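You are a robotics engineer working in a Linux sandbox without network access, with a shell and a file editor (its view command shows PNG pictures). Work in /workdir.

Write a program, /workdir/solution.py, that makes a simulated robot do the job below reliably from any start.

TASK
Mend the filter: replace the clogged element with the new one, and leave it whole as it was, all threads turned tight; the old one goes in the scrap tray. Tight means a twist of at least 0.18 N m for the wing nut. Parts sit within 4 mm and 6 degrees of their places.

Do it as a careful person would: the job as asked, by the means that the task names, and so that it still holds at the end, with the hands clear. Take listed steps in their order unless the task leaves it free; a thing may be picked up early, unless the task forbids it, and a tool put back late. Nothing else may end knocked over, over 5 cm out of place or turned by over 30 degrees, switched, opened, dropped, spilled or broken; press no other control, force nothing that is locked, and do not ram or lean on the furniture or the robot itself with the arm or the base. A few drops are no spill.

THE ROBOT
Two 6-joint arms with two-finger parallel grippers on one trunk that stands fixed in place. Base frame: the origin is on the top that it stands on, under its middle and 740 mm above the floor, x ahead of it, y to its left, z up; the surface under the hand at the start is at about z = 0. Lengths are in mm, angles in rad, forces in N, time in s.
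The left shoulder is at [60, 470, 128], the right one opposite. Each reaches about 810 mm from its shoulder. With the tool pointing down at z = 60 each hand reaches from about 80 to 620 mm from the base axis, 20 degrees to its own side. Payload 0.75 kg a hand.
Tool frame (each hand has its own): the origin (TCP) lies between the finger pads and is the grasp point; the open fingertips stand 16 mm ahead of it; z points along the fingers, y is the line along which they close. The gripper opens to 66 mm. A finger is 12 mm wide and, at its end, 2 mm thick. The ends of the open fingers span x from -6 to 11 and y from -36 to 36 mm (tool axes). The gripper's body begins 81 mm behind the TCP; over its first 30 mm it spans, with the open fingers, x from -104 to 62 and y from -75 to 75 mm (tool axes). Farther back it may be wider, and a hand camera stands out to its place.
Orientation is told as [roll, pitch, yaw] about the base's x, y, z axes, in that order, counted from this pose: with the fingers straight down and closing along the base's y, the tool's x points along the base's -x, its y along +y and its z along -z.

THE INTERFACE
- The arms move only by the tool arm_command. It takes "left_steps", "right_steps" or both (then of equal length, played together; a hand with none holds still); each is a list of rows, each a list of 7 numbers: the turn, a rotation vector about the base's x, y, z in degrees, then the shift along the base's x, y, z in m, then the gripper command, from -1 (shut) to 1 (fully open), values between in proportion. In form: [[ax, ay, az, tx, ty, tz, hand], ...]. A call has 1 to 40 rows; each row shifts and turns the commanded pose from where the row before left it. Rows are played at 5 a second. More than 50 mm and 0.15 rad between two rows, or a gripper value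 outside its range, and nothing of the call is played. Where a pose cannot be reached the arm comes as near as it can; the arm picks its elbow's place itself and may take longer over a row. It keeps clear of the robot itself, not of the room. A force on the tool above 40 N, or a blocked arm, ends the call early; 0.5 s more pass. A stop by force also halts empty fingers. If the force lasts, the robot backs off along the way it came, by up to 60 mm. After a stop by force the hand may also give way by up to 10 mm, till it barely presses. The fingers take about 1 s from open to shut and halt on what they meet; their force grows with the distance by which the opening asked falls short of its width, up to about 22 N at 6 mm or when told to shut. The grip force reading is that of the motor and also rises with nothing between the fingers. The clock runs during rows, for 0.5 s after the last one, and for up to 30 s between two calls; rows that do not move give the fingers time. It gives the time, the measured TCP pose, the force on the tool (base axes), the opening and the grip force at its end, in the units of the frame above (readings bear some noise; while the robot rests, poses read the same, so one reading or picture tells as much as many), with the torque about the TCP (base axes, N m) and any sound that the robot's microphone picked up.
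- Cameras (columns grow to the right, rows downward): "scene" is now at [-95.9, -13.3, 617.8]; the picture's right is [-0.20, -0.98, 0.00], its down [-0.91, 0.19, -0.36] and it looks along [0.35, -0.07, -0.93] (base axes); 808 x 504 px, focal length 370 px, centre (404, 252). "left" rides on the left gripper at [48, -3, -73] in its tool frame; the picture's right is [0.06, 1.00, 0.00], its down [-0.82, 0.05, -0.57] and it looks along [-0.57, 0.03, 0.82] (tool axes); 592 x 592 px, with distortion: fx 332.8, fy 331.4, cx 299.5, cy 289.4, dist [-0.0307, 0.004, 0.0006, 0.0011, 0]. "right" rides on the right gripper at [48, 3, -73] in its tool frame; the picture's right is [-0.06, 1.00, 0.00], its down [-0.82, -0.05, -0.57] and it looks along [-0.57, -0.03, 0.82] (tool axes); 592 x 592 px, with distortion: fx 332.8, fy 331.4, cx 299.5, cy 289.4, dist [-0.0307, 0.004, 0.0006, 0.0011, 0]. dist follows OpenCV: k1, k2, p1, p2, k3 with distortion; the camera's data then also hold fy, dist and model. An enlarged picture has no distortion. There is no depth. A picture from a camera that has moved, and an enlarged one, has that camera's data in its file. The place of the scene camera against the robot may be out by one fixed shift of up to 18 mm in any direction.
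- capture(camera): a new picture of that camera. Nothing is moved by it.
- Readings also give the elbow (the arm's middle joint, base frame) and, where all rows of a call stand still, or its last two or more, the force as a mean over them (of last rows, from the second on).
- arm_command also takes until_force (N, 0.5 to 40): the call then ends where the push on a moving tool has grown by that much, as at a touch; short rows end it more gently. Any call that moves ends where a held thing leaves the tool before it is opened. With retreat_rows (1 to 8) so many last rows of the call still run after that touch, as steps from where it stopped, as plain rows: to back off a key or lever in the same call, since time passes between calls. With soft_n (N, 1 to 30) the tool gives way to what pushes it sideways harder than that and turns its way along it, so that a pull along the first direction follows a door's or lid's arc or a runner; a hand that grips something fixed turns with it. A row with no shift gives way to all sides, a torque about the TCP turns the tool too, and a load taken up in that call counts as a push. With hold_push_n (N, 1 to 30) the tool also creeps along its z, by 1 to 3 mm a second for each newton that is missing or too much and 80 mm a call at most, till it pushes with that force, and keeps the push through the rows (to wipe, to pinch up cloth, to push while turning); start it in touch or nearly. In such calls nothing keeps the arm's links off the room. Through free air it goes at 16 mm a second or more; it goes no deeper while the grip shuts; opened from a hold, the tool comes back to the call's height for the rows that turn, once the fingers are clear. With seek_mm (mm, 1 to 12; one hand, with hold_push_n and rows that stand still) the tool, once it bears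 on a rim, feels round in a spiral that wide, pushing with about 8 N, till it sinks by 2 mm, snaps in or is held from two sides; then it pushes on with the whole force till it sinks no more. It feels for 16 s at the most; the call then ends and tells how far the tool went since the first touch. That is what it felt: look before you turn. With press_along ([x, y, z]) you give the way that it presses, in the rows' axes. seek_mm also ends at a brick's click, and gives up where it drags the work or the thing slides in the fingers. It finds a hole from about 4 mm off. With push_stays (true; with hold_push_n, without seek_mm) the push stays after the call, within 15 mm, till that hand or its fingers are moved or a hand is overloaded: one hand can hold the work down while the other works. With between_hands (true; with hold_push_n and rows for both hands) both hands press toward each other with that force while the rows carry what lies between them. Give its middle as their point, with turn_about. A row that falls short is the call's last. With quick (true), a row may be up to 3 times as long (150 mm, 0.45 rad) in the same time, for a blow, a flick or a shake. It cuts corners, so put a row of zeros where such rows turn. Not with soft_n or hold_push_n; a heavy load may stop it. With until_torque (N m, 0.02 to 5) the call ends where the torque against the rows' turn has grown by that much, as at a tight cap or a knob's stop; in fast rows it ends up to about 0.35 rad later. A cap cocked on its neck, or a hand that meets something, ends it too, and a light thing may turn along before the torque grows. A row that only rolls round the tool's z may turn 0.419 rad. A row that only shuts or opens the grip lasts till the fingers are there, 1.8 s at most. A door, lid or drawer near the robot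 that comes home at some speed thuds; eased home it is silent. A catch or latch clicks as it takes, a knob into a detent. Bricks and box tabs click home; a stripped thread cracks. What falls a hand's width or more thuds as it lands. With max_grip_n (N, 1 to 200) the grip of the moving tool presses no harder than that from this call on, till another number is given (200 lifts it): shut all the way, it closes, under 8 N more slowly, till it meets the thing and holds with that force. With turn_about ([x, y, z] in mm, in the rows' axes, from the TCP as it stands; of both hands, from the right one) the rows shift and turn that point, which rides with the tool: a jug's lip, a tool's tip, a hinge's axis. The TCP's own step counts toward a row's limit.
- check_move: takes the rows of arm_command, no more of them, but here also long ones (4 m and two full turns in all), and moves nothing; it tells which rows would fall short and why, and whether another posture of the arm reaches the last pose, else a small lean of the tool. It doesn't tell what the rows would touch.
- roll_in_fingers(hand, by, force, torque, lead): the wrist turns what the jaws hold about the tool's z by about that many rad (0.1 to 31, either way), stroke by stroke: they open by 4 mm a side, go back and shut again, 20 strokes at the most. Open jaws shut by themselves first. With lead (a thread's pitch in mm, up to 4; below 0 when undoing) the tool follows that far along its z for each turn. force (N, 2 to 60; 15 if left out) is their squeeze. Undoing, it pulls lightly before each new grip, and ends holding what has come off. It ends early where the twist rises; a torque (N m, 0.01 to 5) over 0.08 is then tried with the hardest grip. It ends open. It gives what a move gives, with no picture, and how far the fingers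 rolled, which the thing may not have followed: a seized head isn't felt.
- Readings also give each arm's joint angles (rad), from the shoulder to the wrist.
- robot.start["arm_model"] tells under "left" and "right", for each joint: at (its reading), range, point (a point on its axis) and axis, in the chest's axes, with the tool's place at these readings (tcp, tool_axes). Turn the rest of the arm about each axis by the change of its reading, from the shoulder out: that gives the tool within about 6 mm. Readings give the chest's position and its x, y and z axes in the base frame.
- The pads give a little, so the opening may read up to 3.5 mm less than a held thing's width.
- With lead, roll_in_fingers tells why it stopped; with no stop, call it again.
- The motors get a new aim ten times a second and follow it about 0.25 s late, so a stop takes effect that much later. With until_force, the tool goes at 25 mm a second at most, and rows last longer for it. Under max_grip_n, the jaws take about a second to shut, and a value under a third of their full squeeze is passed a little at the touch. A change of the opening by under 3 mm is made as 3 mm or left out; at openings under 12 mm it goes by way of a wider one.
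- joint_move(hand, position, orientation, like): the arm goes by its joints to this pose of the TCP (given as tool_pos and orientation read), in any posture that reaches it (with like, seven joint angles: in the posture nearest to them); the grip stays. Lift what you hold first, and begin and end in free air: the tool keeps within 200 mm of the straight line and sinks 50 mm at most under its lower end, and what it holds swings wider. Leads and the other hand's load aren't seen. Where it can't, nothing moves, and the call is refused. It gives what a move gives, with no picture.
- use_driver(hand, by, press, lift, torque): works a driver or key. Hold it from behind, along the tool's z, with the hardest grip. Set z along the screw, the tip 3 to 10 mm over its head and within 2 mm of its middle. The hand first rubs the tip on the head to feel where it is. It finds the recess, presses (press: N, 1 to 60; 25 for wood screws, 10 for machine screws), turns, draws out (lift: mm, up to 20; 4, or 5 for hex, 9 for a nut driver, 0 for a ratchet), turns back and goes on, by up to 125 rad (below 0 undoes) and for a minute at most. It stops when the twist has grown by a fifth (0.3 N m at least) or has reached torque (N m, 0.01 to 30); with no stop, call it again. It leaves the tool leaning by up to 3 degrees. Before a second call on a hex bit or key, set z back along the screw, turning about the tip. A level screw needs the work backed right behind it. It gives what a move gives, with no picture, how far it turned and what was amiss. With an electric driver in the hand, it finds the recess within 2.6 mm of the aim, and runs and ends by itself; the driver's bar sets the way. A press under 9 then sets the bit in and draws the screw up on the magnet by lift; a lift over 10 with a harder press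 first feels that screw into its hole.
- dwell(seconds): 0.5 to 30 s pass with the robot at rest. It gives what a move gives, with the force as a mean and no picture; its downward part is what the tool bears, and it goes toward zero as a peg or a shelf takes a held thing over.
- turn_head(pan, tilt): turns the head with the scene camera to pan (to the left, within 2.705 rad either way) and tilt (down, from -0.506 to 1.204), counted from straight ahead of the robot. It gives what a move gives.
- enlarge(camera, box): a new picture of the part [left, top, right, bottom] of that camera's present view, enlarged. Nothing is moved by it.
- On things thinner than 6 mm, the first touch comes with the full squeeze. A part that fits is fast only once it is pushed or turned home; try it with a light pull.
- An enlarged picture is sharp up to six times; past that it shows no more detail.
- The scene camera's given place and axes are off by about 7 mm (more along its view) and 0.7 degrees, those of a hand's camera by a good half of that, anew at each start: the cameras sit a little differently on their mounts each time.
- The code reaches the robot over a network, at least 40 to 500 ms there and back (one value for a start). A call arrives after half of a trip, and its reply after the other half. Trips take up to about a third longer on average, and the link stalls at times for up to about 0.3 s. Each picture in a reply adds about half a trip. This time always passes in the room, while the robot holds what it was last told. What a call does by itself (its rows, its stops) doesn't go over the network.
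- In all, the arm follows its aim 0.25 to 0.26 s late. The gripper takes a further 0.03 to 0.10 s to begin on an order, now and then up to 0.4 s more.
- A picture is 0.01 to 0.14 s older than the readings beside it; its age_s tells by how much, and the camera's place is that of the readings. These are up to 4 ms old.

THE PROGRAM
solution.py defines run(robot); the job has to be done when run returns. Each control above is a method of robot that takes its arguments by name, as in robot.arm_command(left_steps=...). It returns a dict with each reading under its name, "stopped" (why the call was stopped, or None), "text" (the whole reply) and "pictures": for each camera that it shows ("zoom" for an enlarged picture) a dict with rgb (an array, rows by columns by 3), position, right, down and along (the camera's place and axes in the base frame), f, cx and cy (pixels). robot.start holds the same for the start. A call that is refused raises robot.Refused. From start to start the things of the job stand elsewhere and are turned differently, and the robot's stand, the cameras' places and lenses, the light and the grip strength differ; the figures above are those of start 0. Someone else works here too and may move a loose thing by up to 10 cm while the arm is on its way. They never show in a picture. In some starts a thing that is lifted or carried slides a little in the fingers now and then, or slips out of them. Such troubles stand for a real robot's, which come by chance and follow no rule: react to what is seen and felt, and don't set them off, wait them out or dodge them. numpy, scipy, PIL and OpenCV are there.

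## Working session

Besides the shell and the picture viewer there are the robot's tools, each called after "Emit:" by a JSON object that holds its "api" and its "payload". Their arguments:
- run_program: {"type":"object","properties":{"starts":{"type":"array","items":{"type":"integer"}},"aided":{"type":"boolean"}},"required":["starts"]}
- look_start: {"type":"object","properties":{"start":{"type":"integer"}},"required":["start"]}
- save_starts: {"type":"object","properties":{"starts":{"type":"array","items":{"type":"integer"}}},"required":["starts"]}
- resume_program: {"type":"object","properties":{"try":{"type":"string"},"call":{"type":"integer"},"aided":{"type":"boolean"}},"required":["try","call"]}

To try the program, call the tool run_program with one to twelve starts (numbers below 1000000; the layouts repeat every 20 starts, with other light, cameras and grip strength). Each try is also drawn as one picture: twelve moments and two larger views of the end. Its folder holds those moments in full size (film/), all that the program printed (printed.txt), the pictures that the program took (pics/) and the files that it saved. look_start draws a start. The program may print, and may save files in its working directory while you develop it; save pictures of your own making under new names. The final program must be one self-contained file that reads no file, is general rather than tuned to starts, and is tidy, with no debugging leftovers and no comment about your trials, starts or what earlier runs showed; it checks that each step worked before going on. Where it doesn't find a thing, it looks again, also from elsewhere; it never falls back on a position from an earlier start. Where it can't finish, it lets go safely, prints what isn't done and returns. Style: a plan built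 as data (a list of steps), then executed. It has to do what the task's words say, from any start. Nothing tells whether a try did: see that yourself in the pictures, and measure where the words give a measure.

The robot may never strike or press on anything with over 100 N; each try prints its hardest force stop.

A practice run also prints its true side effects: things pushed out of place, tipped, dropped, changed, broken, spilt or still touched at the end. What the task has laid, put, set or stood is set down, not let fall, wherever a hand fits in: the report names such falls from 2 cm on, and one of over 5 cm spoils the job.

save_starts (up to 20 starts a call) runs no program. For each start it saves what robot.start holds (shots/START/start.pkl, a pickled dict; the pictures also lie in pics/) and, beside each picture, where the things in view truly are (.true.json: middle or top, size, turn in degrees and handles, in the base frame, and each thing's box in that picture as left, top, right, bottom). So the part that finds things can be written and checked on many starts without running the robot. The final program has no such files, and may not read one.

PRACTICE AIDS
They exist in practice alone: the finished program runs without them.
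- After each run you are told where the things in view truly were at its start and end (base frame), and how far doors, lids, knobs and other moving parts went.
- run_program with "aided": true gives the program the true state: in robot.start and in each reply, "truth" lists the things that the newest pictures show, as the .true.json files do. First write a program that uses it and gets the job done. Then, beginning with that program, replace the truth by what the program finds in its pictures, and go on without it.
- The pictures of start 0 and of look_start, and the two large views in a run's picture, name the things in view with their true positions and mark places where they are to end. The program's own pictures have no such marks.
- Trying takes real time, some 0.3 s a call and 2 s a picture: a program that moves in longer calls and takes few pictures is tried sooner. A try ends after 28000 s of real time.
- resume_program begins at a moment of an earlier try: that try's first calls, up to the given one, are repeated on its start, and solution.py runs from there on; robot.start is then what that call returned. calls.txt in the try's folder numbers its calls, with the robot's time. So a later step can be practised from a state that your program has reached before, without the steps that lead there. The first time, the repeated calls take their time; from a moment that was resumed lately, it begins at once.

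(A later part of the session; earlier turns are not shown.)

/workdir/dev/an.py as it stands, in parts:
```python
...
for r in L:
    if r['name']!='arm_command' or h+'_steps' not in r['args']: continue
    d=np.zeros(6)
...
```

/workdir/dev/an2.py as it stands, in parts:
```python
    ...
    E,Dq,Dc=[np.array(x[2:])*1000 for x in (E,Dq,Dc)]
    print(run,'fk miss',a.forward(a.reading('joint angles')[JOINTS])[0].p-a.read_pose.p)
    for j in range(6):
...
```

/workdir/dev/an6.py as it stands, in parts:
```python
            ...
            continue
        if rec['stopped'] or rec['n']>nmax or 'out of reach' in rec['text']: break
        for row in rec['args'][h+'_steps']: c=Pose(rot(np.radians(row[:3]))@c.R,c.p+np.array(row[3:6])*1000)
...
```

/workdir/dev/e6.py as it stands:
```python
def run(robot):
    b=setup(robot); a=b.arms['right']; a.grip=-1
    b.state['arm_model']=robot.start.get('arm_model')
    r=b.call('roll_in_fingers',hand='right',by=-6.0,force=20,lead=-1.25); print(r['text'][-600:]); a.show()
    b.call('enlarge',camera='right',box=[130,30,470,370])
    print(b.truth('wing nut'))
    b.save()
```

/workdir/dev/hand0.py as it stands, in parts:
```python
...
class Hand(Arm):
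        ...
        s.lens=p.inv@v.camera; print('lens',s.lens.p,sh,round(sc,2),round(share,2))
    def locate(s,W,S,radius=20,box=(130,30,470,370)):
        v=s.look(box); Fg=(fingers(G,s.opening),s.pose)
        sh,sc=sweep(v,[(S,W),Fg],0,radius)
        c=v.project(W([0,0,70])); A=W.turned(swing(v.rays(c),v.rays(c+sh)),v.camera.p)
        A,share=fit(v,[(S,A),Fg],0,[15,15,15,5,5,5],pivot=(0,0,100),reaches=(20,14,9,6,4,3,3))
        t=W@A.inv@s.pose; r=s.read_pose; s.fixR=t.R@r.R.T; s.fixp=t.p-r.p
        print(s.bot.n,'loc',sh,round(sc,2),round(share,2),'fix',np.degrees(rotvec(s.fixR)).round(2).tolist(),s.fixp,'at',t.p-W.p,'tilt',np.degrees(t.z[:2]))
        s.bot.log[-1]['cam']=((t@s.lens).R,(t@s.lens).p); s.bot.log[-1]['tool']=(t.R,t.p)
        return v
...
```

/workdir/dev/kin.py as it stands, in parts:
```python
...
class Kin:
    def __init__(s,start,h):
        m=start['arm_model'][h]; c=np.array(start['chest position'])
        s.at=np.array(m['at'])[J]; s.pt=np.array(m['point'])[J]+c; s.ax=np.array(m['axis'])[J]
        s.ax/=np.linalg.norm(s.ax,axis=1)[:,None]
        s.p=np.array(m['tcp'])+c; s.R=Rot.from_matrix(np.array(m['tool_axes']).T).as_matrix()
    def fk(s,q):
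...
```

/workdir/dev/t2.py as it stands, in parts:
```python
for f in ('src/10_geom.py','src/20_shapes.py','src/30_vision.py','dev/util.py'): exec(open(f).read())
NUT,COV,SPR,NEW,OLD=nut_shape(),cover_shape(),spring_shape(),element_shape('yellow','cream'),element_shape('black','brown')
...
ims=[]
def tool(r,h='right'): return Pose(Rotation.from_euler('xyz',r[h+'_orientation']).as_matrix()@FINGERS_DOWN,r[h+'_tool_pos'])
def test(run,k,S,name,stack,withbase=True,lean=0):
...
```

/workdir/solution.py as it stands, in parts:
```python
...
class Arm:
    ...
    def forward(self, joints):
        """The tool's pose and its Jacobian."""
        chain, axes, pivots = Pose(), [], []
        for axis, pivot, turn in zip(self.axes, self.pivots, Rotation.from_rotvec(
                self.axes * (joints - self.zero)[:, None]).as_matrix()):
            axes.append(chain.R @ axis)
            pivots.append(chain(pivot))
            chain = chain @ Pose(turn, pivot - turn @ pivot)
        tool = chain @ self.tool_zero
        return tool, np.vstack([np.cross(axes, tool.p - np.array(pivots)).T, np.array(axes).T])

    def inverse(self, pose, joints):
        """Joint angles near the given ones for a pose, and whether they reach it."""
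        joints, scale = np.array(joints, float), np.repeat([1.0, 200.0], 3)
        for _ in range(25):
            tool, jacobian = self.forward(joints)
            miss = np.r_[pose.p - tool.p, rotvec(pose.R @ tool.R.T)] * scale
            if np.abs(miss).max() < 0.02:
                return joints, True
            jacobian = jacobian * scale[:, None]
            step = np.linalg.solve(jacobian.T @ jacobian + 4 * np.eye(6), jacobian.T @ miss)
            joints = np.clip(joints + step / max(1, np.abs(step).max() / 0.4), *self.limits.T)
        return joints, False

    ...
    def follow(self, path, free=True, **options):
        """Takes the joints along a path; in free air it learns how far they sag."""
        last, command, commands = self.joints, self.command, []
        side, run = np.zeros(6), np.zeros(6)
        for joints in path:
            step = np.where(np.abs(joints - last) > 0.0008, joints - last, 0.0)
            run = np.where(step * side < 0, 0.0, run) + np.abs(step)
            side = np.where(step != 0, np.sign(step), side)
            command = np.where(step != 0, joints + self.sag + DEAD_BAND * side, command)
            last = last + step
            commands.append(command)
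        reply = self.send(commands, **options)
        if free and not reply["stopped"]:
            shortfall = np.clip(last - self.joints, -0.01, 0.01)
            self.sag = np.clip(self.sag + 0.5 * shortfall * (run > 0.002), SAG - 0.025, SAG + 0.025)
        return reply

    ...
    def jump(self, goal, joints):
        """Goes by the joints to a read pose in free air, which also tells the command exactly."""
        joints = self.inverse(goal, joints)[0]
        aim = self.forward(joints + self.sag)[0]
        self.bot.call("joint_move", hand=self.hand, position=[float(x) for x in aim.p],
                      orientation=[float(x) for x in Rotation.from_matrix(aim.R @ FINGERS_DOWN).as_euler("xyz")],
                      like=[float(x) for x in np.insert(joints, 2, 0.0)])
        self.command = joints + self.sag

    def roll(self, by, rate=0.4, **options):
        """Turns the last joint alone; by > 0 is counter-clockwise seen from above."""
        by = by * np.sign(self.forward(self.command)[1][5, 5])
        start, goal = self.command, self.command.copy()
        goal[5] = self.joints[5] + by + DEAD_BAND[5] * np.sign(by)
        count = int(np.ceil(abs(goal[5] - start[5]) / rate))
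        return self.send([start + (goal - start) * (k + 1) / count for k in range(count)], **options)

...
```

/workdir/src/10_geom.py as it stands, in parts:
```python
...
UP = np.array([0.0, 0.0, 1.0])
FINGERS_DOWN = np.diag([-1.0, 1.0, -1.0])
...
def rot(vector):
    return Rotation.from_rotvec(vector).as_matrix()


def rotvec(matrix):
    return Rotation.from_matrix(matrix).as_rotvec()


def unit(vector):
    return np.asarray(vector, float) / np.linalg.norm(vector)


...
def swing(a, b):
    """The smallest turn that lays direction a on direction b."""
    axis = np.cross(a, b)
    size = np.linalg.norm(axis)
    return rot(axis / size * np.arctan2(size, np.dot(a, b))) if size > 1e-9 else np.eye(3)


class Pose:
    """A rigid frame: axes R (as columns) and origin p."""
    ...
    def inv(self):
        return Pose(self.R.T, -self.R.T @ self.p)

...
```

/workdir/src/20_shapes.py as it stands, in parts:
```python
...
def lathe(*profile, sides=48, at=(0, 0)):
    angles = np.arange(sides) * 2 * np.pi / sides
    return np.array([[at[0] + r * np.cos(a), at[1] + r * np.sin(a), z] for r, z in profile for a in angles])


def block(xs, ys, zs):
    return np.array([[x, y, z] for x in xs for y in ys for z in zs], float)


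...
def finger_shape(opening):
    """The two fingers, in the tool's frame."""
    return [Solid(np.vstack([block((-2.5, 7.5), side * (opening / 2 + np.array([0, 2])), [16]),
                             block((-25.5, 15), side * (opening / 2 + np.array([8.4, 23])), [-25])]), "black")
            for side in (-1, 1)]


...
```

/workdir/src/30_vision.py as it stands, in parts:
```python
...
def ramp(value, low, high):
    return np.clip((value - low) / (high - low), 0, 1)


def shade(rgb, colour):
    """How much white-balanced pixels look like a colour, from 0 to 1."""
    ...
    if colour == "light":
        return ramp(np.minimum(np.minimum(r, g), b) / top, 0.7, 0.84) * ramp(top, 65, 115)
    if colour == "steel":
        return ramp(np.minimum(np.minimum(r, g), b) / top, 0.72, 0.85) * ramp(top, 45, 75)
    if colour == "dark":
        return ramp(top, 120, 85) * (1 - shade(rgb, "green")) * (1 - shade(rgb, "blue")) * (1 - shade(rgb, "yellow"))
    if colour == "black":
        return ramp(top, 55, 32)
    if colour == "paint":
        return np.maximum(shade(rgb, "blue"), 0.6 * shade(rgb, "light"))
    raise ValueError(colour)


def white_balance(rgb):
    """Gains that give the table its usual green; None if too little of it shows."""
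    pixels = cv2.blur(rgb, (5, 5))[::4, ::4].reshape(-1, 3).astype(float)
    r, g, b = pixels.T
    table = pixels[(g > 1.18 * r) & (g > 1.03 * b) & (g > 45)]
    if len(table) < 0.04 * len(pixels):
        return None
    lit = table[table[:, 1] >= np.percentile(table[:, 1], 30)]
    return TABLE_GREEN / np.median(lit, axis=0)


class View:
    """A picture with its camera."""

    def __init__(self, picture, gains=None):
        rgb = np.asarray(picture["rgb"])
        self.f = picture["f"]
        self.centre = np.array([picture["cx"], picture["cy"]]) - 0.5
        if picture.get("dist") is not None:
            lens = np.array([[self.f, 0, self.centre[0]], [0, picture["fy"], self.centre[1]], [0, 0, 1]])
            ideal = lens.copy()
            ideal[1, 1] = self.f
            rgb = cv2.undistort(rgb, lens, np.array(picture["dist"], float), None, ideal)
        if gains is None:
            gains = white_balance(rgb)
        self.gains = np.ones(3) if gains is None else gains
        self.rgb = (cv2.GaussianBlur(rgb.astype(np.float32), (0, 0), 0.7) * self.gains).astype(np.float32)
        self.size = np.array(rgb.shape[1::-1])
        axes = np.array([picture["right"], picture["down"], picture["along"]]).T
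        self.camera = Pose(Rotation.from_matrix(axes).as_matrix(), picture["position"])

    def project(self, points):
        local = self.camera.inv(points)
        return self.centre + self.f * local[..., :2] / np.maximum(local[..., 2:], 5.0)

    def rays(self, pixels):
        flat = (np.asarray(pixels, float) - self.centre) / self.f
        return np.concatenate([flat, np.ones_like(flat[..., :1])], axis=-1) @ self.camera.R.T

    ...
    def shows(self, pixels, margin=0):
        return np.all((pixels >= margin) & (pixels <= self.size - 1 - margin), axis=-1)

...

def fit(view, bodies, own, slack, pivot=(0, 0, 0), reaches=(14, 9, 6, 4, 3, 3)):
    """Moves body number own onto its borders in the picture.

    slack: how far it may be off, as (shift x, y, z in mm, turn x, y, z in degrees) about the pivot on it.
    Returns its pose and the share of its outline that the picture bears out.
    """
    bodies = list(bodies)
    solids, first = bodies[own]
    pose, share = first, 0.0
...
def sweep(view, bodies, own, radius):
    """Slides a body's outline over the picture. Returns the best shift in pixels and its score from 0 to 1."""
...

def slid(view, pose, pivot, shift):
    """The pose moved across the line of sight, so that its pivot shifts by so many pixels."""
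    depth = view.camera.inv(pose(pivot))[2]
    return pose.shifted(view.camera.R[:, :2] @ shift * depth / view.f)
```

View /tmp/a.png

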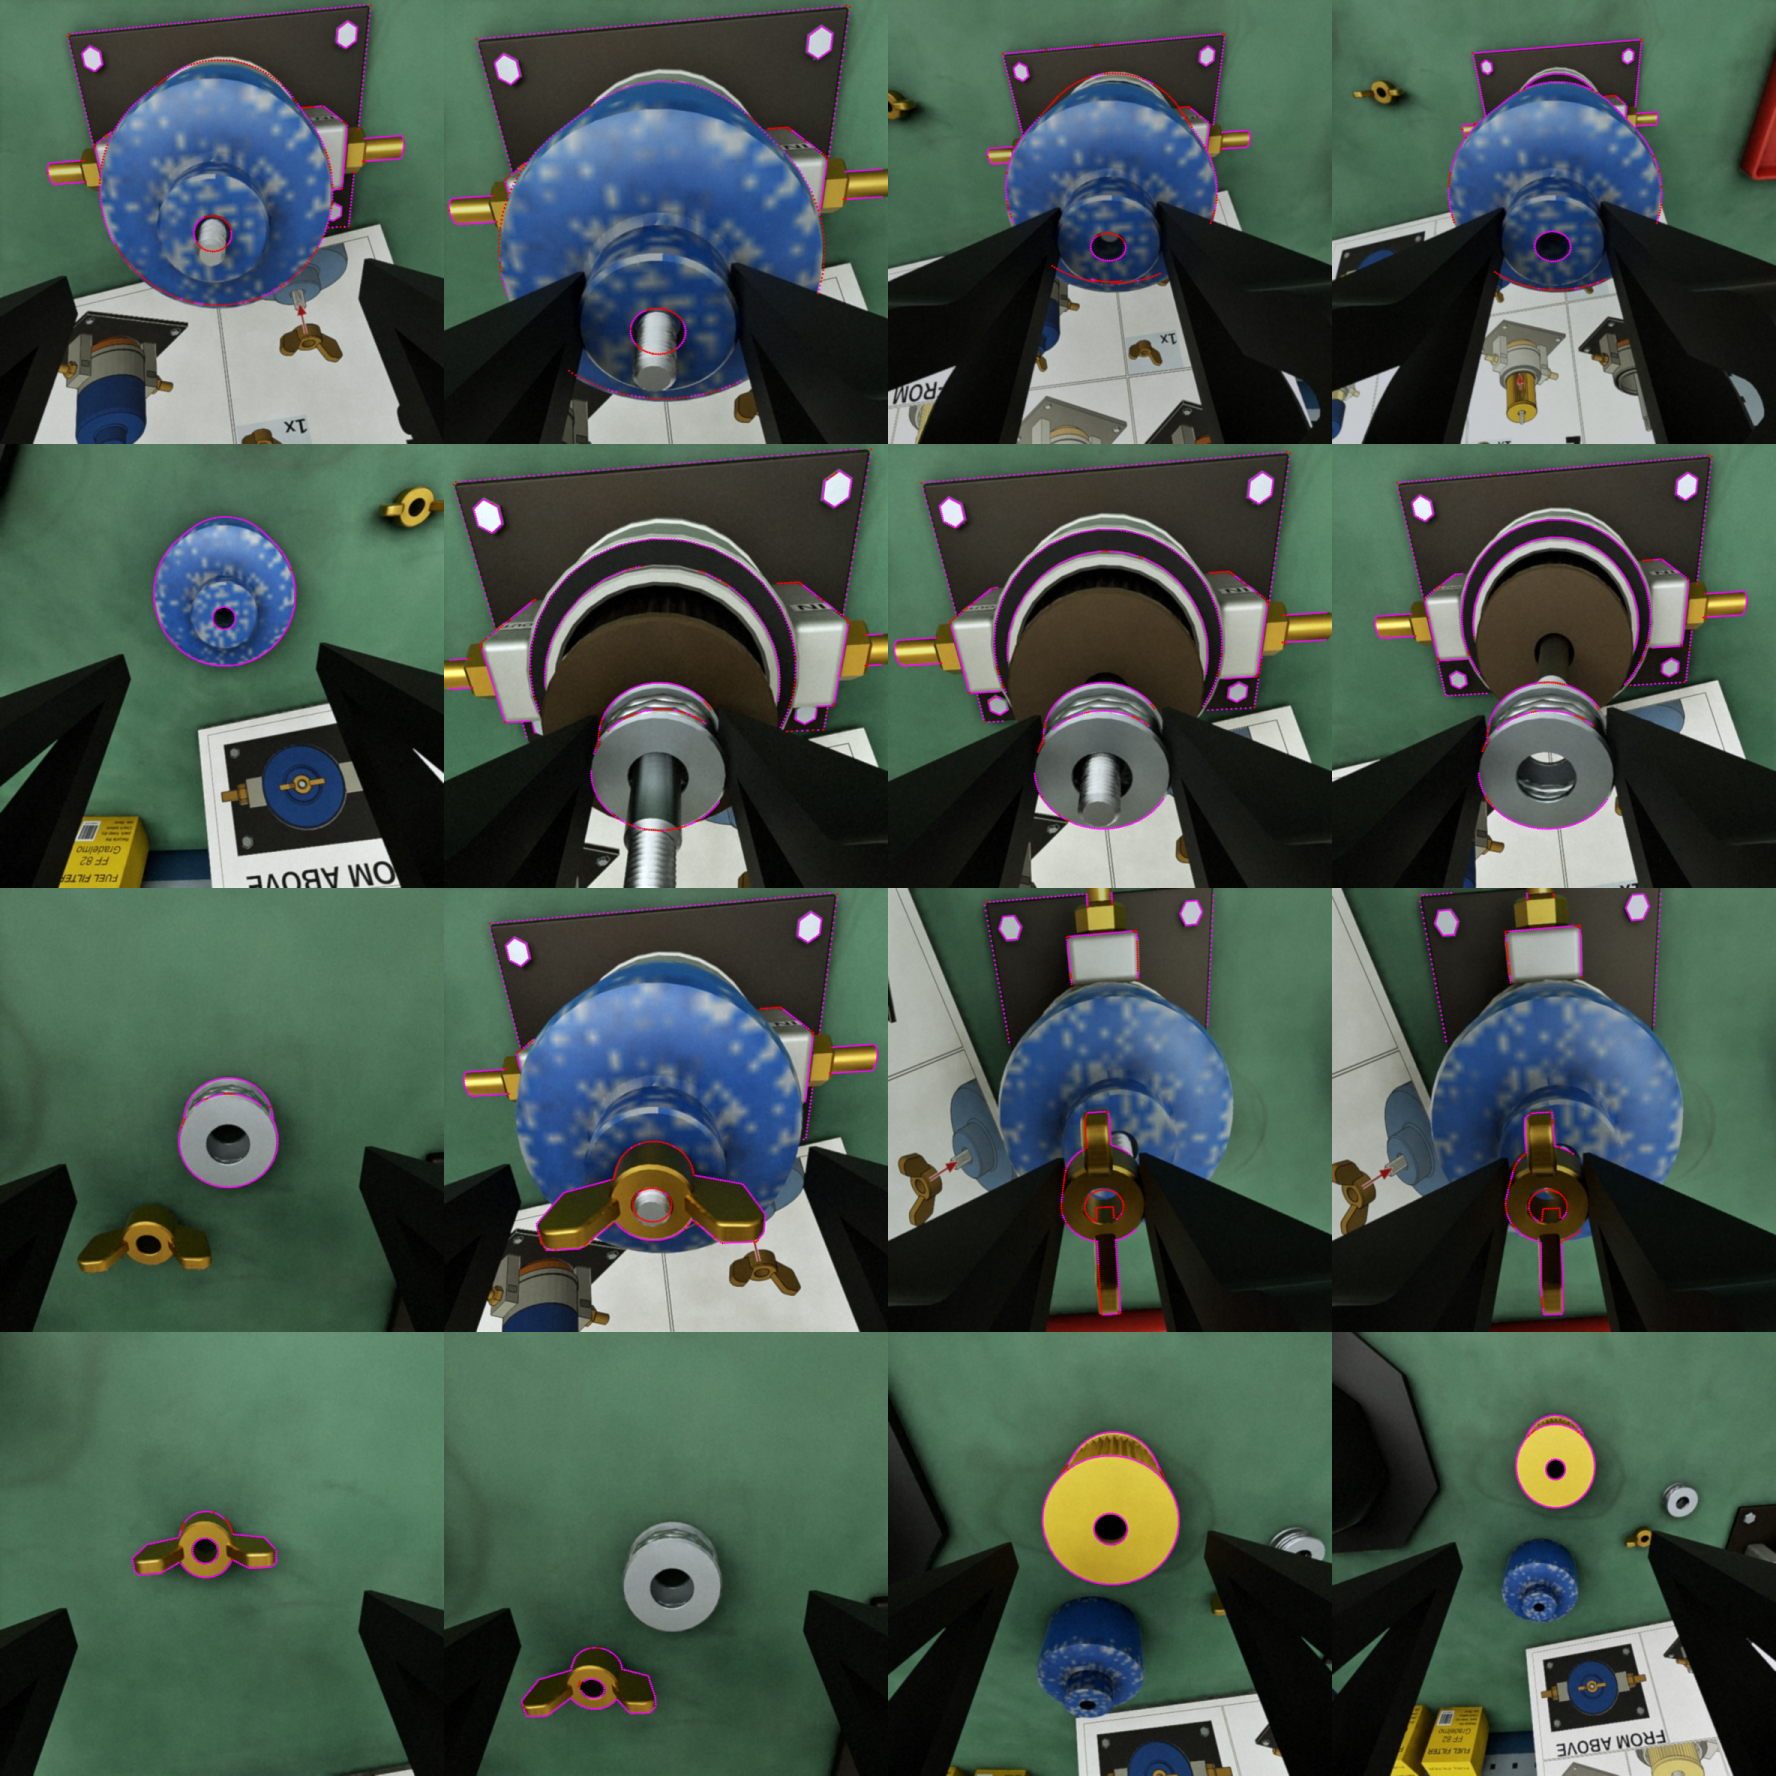

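```bash
cd /workdir && python3 - <<'E'
s=open('src/30_vision.py').read()
s=s.replace('''    if colour == "paint":
        return np.maximum(shade(rgb, "blue"), 0.6 * shade(rgb, "light"))
''','''    if colour == "paint":
        return np.maximum(ramp(b / r, 1.1, 1.45) * ramp(b / g, 0.95, 1.12) * ramp(b, 14, 28), 0.3 * shade(rgb, "light"))
''')
s+='''

def locate(view, bodies, own, starts, doubt, slack, pivot):
    """Looks for body number own within doubt mm of each start pose. Returns the best pose and its share."""
    bodies, found = list(bodies), []
    solids = bodies[own][0]
    for start in starts:
        bodies[own] = (solids, start)
        radius = doubt * view.f / max(view.camera.inv(start(pivot))[2], 40)
        shift, score = sweep(view, bodies, own, min(radius, 200))
        centre = view.project(start(pivot))
        turned = start.turned(swing(view.rays(centre), view.rays(centre + shift)), view.camera.p)
        found.append((score, Pose(start.R, turned(pivot) - start.R @ pivot)))
    fits = []
    for _, pose in sorted(found, key=lambda entry: -entry[0])[:3]:
        bodies[own] = (solids, pose)
        fits.append(fit(view, bodies, own, slack, pivot))
    return max(fits, key=lambda entry: entry[1])


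def all_points(solids):
    return np.vstack([solid.points for solid in solids])


def patches(view, colour):
    """The middle and the area of each patch of a colour."""
    mask = cv2.morphologyEx((shade(view.rgb, colour) > 0.5).astype(np.uint8), cv2.MORPH_CLOSE, np.ones((3, 3)))
    outlines = cv2.findContours(mask, cv2.RETR_EXTERNAL, cv2.CHAIN_APPROX_SIMPLE)[0]
    moments = [cv2.moments(cv2.convexHull(outline)) for outline in outlines]
    return [(np.array([m["m10"], m["m01"]]) / m["m00"], m["m00"]) for m in moments if m["m00"] > 20]


def picture_area(view, points):
    return cv2.contourArea(cv2.convexHull(view.project(points).astype(np.float32)))


def box_around(view, points, margin, least):
    """A box of the picture's own proportions that holds the points and a margin in pixels."""
    pixels = np.clip(view.project(points), 0, view.size)
    low, high = pixels.min(axis=0) - margin, pixels.max(axis=0) + margin
    size = view.size * np.clip(((high - low) / view.size).max(), least, 0.98)
    corner = np.clip((low + high - size) / 2, 0, view.size - size)
    return [int(x) for x in np.r_[corner, corner + size]]
'''
i=s.index('def slid('); j=s.index('def locate(')
s=s[:i]+s[j:]
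s=s.replace("reaches=(14, 9, 6, 4, 3, 3)","reaches=(18, 13, 9, 6, 4, 3, 3)")
open('src/30_vision.py','w').write(s)
E
cat > src/40_arm.py <<'E'


# ---------------------------------------------------------------- arms

JOINTS = [0, 1, 3, 4, 5, 6]
DEAD_BAND = np.array([5.3, 13.0, 8.0, 1.0, 1.0, 6.0]) / 1000
SAG = np.array([0.0, -17.0, -10.0, 0.0, -1.0, 0.0]) / 1000
FULL_OPENING = 66.0
ROLL_LIMIT = 2.95
LEAST_ELBOW = 0.42


class Trouble(Exception):
    """Something did not work, and may be tried again."""


class Link:
    """The robot, with the newest of all its readings."""

    def __init__(self, robot):
        self.robot, self.state = robot, dict(robot.start)

    def call(self, control, **arguments):
        try:
            reply = getattr(self.robot, control)(**arguments)
        except self.robot.Refused as refusal:
            raise Trouble(f"{control} was refused: {refusal}") from refusal
        self.state.update(reply)
        return reply


class Arm:
    """One arm. Its joints sag and trail their command by a dead band, which every move makes up for."""

    def __init__(self, link, side):
        self.link, self.side = link, side
        model, chest = link.state["arm_model"][side], np.array(link.state["chest position"])
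        self.zero = np.array(model["at"])[JOINTS]
        self.limits = np.array(model["range"])[JOINTS]
        self.pivots = np.array(model["point"])[JOINTS] + chest
        self.axes = np.array([unit(axis) for axis in np.array(model["axis"])[JOINTS]])
        self.tool_zero = Pose(rot(rotvec(np.array(model["tool_axes"]).T)), np.array(model["tcp"]) + chest)
        self.shoulder = self.pivots[1]
        self.roll_sign = np.sign(self.axes[5] @ -self.tool_zero.z)
        self.sag = SAG.copy()
        self.command, self.command_known = self.joints + self.sag, False
        self.grip = 1.0

    def reading(self, name):
        return np.array(self.link.state[f"{self.side}_{name}"], float)

    @property
    def read_pose(self):
        turn = Rotation.from_euler("xyz", self.reading("orientation")).as_matrix()
        return Pose(turn @ FINGERS_DOWN, self.reading("tool_pos"))

    @property
    def opening(self):
        return float(self.reading("opening"))

    @property
    def joints(self):
        return self.inverse(self.read_pose, self.reading("joint angles")[JOINTS])[0]

    def bearing(self, place):
        return np.arctan2(place[1] - self.shoulder[1], place[0] - self.shoulder[0])

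    def reach_to(self, place):
        return np.linalg.norm(np.asarray(place)[..., :2] - self.shoulder[:2], axis=-1)

    def forward(self, joints):
        """The tool's pose and its Jacobian."""
        chain, axes, pivots = Pose(), [], []
        for axis, pivot, turn in zip(self.axes, self.pivots, rot(self.axes * (joints - self.zero)[:, None])):
            axes.append(chain.R @ axis)
            pivots.append(chain(pivot))
            chain = chain @ Pose(turn, pivot - turn @ pivot)
        tool = chain @ self.tool_zero
        return tool, np.vstack([np.cross(axes, tool.p - np.array(pivots)).T, np.array(axes).T])

    def inverse(self, pose, joints):
        """Joint angles near the given ones for a pose, and whether they reach it."""
        joints, scale = np.array(joints, float), np.repeat([1.0, 200.0], 3)
        for _ in range(25):
            tool, jacobian = self.forward(joints)
            miss = np.r_[pose.p - tool.p, rotvec(pose.R @ tool.R.T)] * scale
            if np.abs(miss).max() < 0.02:
                return joints, True
            jacobian = jacobian * scale[:, None]
            step = np.linalg.solve(jacobian.T @ jacobian + 4 * np.eye(6), jacobian.T @ miss)
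            joints = np.clip(joints + step / max(1, np.abs(step).max() / 0.4), *self.limits.T)
            joints[2] = max(joints[2], 0.15)
        return joints, False

    def posture(self, pose):
        """Joint angles with the elbow up for a pose, and whether they reach it with room to spare."""
        seed = np.array([self.bearing(pose.p) * np.sign(self.axes[0][2]), 0.2, 1.2, 0.0, 1.7, 0.0])
        tool = self.forward(seed)[0]
        twist = Pose(tool.R.T @ swing(pose.z, tool.z) @ pose.R).yaw
        seed[5] = np.clip(-twist * self.roll_sign, -ROLL_LIMIT, ROLL_LIMIT)
        joints, reached = self.inverse(pose, seed)
        room = np.minimum(joints - self.limits[:, 0], self.limits[:, 1] - joints).min()
        return joints, reached and room > 0.06 and joints[2] > LEAST_ELBOW

    def send(self, commands, still=1, **options):
        """Plays one row for each joint command, and tells whether the call was stopped."""
        aim, rows = self.forward(self.command)[0], []
        for command in commands:
            goal = self.forward(command)[0]
            rows.append([*np.degrees(rotvec(goal.R @ aim.R.T)), *((goal.p - aim.p) / 1000), self.grip])
            aim = goal
        rows += [[0.0] * 6 + [self.grip]] * still
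        for first in range(0, len(rows), 40):
            steps = [[float(x) for x in row] for row in rows[first:first + 40]]
            reply = self.link.call("arm_command", **{self.side + "_steps": steps}, **options)
            if reply["stopped"] or "out of reach" in reply["text"] or "hold_push_n" in options:
                self.command, self.command_known = self.joints + self.sag / 2, False
                return True
            if commands:
                self.command = commands[:first + 40][-1]
        return False

    def follow(self, path, free=True, **options):
        """Takes the joints along a path; in free air it learns how far they sag."""
        last, command, commands = self.joints, self.command, []
        way, run = np.zeros(6), np.zeros(6)
        for joints in path:
            step = np.where(np.abs(joints - last) > 0.0008, joints - last, 0.0)
            run = np.where(step * way < 0, 0.0, run) + np.abs(step)
            way = np.where(step != 0, np.sign(step), way)
            command = np.where(step != 0, joints + self.sag + DEAD_BAND * way, command)
            last = last + step
            commands.append(command)
        stopped = self.send(self.in_short_rows(commands), **options)
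        if free and not stopped:
            shortfall = np.clip(last - self.joints, -0.01, 0.01)
            self.sag = np.clip(self.sag + 0.5 * shortfall * (run > 0.002), SAG - 0.025, SAG + 0.025)
        return stopped

    def in_short_rows(self, commands):
        rows, last = [], self.command
        for command in commands:
            a, b = self.forward(last)[0], self.forward(command)[0]
            count = int(max(np.linalg.norm(b.p - a.p) / 45, np.linalg.norm(rotvec(b.R @ a.R.T)) / 0.14)) + 1
            rows += [last + (command - last) * (k + 1) / count for k in range(count)]
            last = command
        return rows

    def through(self, places, end, step=30.0, **options):
        """Moves the read TCP along straight lines through places, turning the tool as it goes to the posture end."""
        start, here = self.joints, self.read_pose
        corners = np.vstack([here.p, places])
        lengths = np.r_[0, np.cumsum(np.linalg.norm(np.diff(corners, axis=0), axis=1) + 1e-6)]
        turn = max(np.linalg.norm(rotvec(self.forward(end)[0].R @ here.R.T)), abs(end[5] - start[5]) / 2)
        count = int(np.ceil(max(lengths[-1] / step, turn / 0.12, 1)))
        path, joints, blend = [], start, start
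        for share in np.arange(1, count + 1) / count:
            before, blend = blend, start + share * (end - start)
            place = [np.interp(share * lengths[-1], lengths, axis) for axis in corners.T]
            joints = self.inverse(Pose(self.forward(blend)[0].R, place), joints + blend - before)[0]
            path.append(joints)
        return self.follow(path, **options)

    def jump(self, joints):
        """Goes by the joints to a posture in free air, after which the command is known exactly."""
        aim = self.forward(joints + self.sag)[0]
        angles = Rotation.from_matrix(aim.R @ FINGERS_DOWN).as_euler("xyz")
        reply = self.link.call("joint_move", hand=self.side, position=aim.p.tolist(), orientation=angles.tolist(),
                               like=np.insert(joints, 2, 0.0).tolist())
        self.command_known = not reply["stopped"]
        self.command = (joints if self.command_known else self.joints) + self.sag

    def relax(self):
        """The command that leaves each joint where it is, in the middle of its dead band."""
        return self.joints + self.sag

    def roll(self, by, rate=0.4, start=None, **options):
        """Turns the last joint alone; by > 0 is counter-clockwise seen from above."""
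        by, first = by * self.roll_sign, [] if start is None else [start]
        start = self.command if start is None else start
        goal = start.copy()
        goal[5] = np.clip(self.joints[5] + by + DEAD_BAND[5] * np.sign(by), -ROLL_LIMIT - 0.05, ROLL_LIMIT + 0.05)
        count = int(abs(goal[5] - start[5]) / rate) + 1
        return self.send(first + [start + (goal - start) * (k + 1) / count for k in range(count)], **options)

    def set_opening(self, opening, relaxed=False):
        self.grip = 2 * min(opening, FULL_OPENING) / FULL_OPENING - 1
        self.send([], still=2)
        if relaxed:
            self.send([self.relax()], still=0)
E
cat > src/50_hand.py <<'E'


def hand_points():
    """Points on the open gripper, its camera and the wrist, in the tool's frame."""
    fingers = [block(np.linspace(*xs, 3), (-y, y), [z]) for xs, y, z in (
        ((-6, 11), 36, 16), ((-16, 13), 46, -5), ((-26, 15), 56, -25), ((-35, 25), 66, -55))]
    body = block(np.linspace(-104, 62, 7), np.linspace(-75, 75, 6), (-81, -111))
    camera = block((40, 78), (-24, 0, 24), (-52, -100))
    return np.vstack(fingers + [body, camera, lathe((50, -150), (50, -200), (50, -240), sides=10)])


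HAND_POINTS = hand_points()


def tool_pose(place, yaw, lean=0.0):
    """Fingers down with the camera looking towards yaw; a lean swings the fingertips that way too."""
    return Pose(rot(UP * yaw) @ rot([0, -np.radians(lean), 0]) @ FINGERS_DOWN, place)


class Hand(Arm):
    """An arm with its camera, and what the pictures have told about the errors of its readings."""

    def __init__(self, link, side):
        super().__init__(link, side)
        self.wide = View(link.state["pictures"][side])
        self.lens, self.lens_known = self.read_pose.inv @ self.wide.camera, False
        self.gains = self.wide.gains
        self.skew, self.offset = np.eye(3), np.zeros(3)
        self.held, self.in_hand = None, None
        self.knows_filter = self.resting = False

    def skew_at(self, place):
        heading = rot(UP * self.bearing(place))
        return heading @ self.skew @ heading.T

    @property
    def pose(self):
        read = self.read_pose
        return Pose(self.skew_at(read.p) @ read.R, read.p + self.offset)

    def as_read(self, pose):
        return Pose(self.skew_at(pose.p - self.offset).T @ pose.R, pose.p - self.offset)

    def correct(self, move):
        """Takes note that the tool truly is at move @ pose."""
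        true, read = move @ self.pose, self.read_pose
        heading = rot(UP * self.bearing(read.p))
        self.skew, self.offset = heading.T @ true.R @ read.R.T @ heading, true.p - read.p

    def reaches(self, pose):
        return self.posture(self.as_read(pose))[1]

    def go(self, goal, **options):
        """Moves straight to a pose nearby."""
        read = self.as_read(goal)
        self.resting = False
        return self.through([read.p], self.inverse(read, self.joints)[0], **options)

    def settle(self, goal, across=0.8, along=2.0, tries=4, **options):
        """Moves to a pose nearby until it is there within so many mm across and along the vertical."""
        for _ in range(tries):
            miss = self.pose.p - goal.p
            turn = np.linalg.norm(rotvec(self.pose.R @ goal.R.T))
            if np.hypot(*miss[:2]) < across and abs(miss[2]) < along and turn < 0.025:
                break
            if self.go(goal, **options):
                raise Trouble("the hand met something on its way")

    def lower(self, goal, step=2.5):
        """Goes down to a pose, but not beyond a touch; tells whether it touched something."""
        for _ in range(6):
            before = self.pose.p[2]
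            if not self.go(goal, step=step, free=False, until_force=6):
                return self.pose.p[2] > goal.p[2] + 4
            if before - self.pose.p[2] < 0.8:
                return True
        return True

    def look(self, points, margin):
        """An enlarged picture of some points and so many mm around them."""
        self.wide.camera = self.pose @ self.lens
        depth = max(self.wide.camera.inv(points)[:, 2].mean(), 60)
        box = box_around(self.wide, points, margin * self.wide.f / depth + 12, 0.42)
        view = View(self.link.call("enlarge", camera=self.side, box=box)["pictures"]["zoom"], self.gains)
        view.camera, self.gains = self.wide.camera, view.gains
        return view

    @property
    def bodies(self):
        """What rides in front of the camera: the held part, then the fingers."""
        load = [(self.held.shape, self.pose @ self.in_hand)] if self.held else []
        return load + [(finger_shape(self.opening), self.pose)]

    def find_lens(self):
        """Finds where the camera sits from how it sees the open fingers."""
        view = self.look(self.pose(block((-20, 12), (-42, 42), (16, -5))), 6)
        fingers, share = locate(view, self.bodies, 0, [self.pose], 12, [5, 5, 5, 0.4, 0.4, 0.4], np.array([0, 0, 16.0]))
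        if share > 0.6:
            self.lens, self.lens_known = fingers.inv @ view.camera, True
E
python3 - <<'E'
s=open('/workdir/src/30_vision.py').read()
s=s.replace('''        if gains is None:
            gains = white_balance(rgb)
        self.gains = np.ones(3) if gains is None else gains
''','''        self.gains = white_balance(rgb, gains)
''').replace('def __init__(self, picture, gains=None):','def __init__(self, picture, gains=(1.0, 1.0, 1.0)):')
s=s.replace('''def white_balance(rgb):
    """Gains that give the table its usual green; None if too little of it shows."""''','''def white_balance(rgb, last_gains):
    """Gains that give the table its usual green; the last ones if too little of it shows."""''').replace('''        return None
    lit =''','''        return np.array(last_gains)
    lit =''')
open('/workdir/src/30_vision.py','w').write(s)
u=open('/workdir/dev/util.py').read()
u=u.replace('gains=None','gains=(1.,1.,1.)')
open('/workdir/dev/util.py','w').write(u)
E
```

```text
(no output)
```

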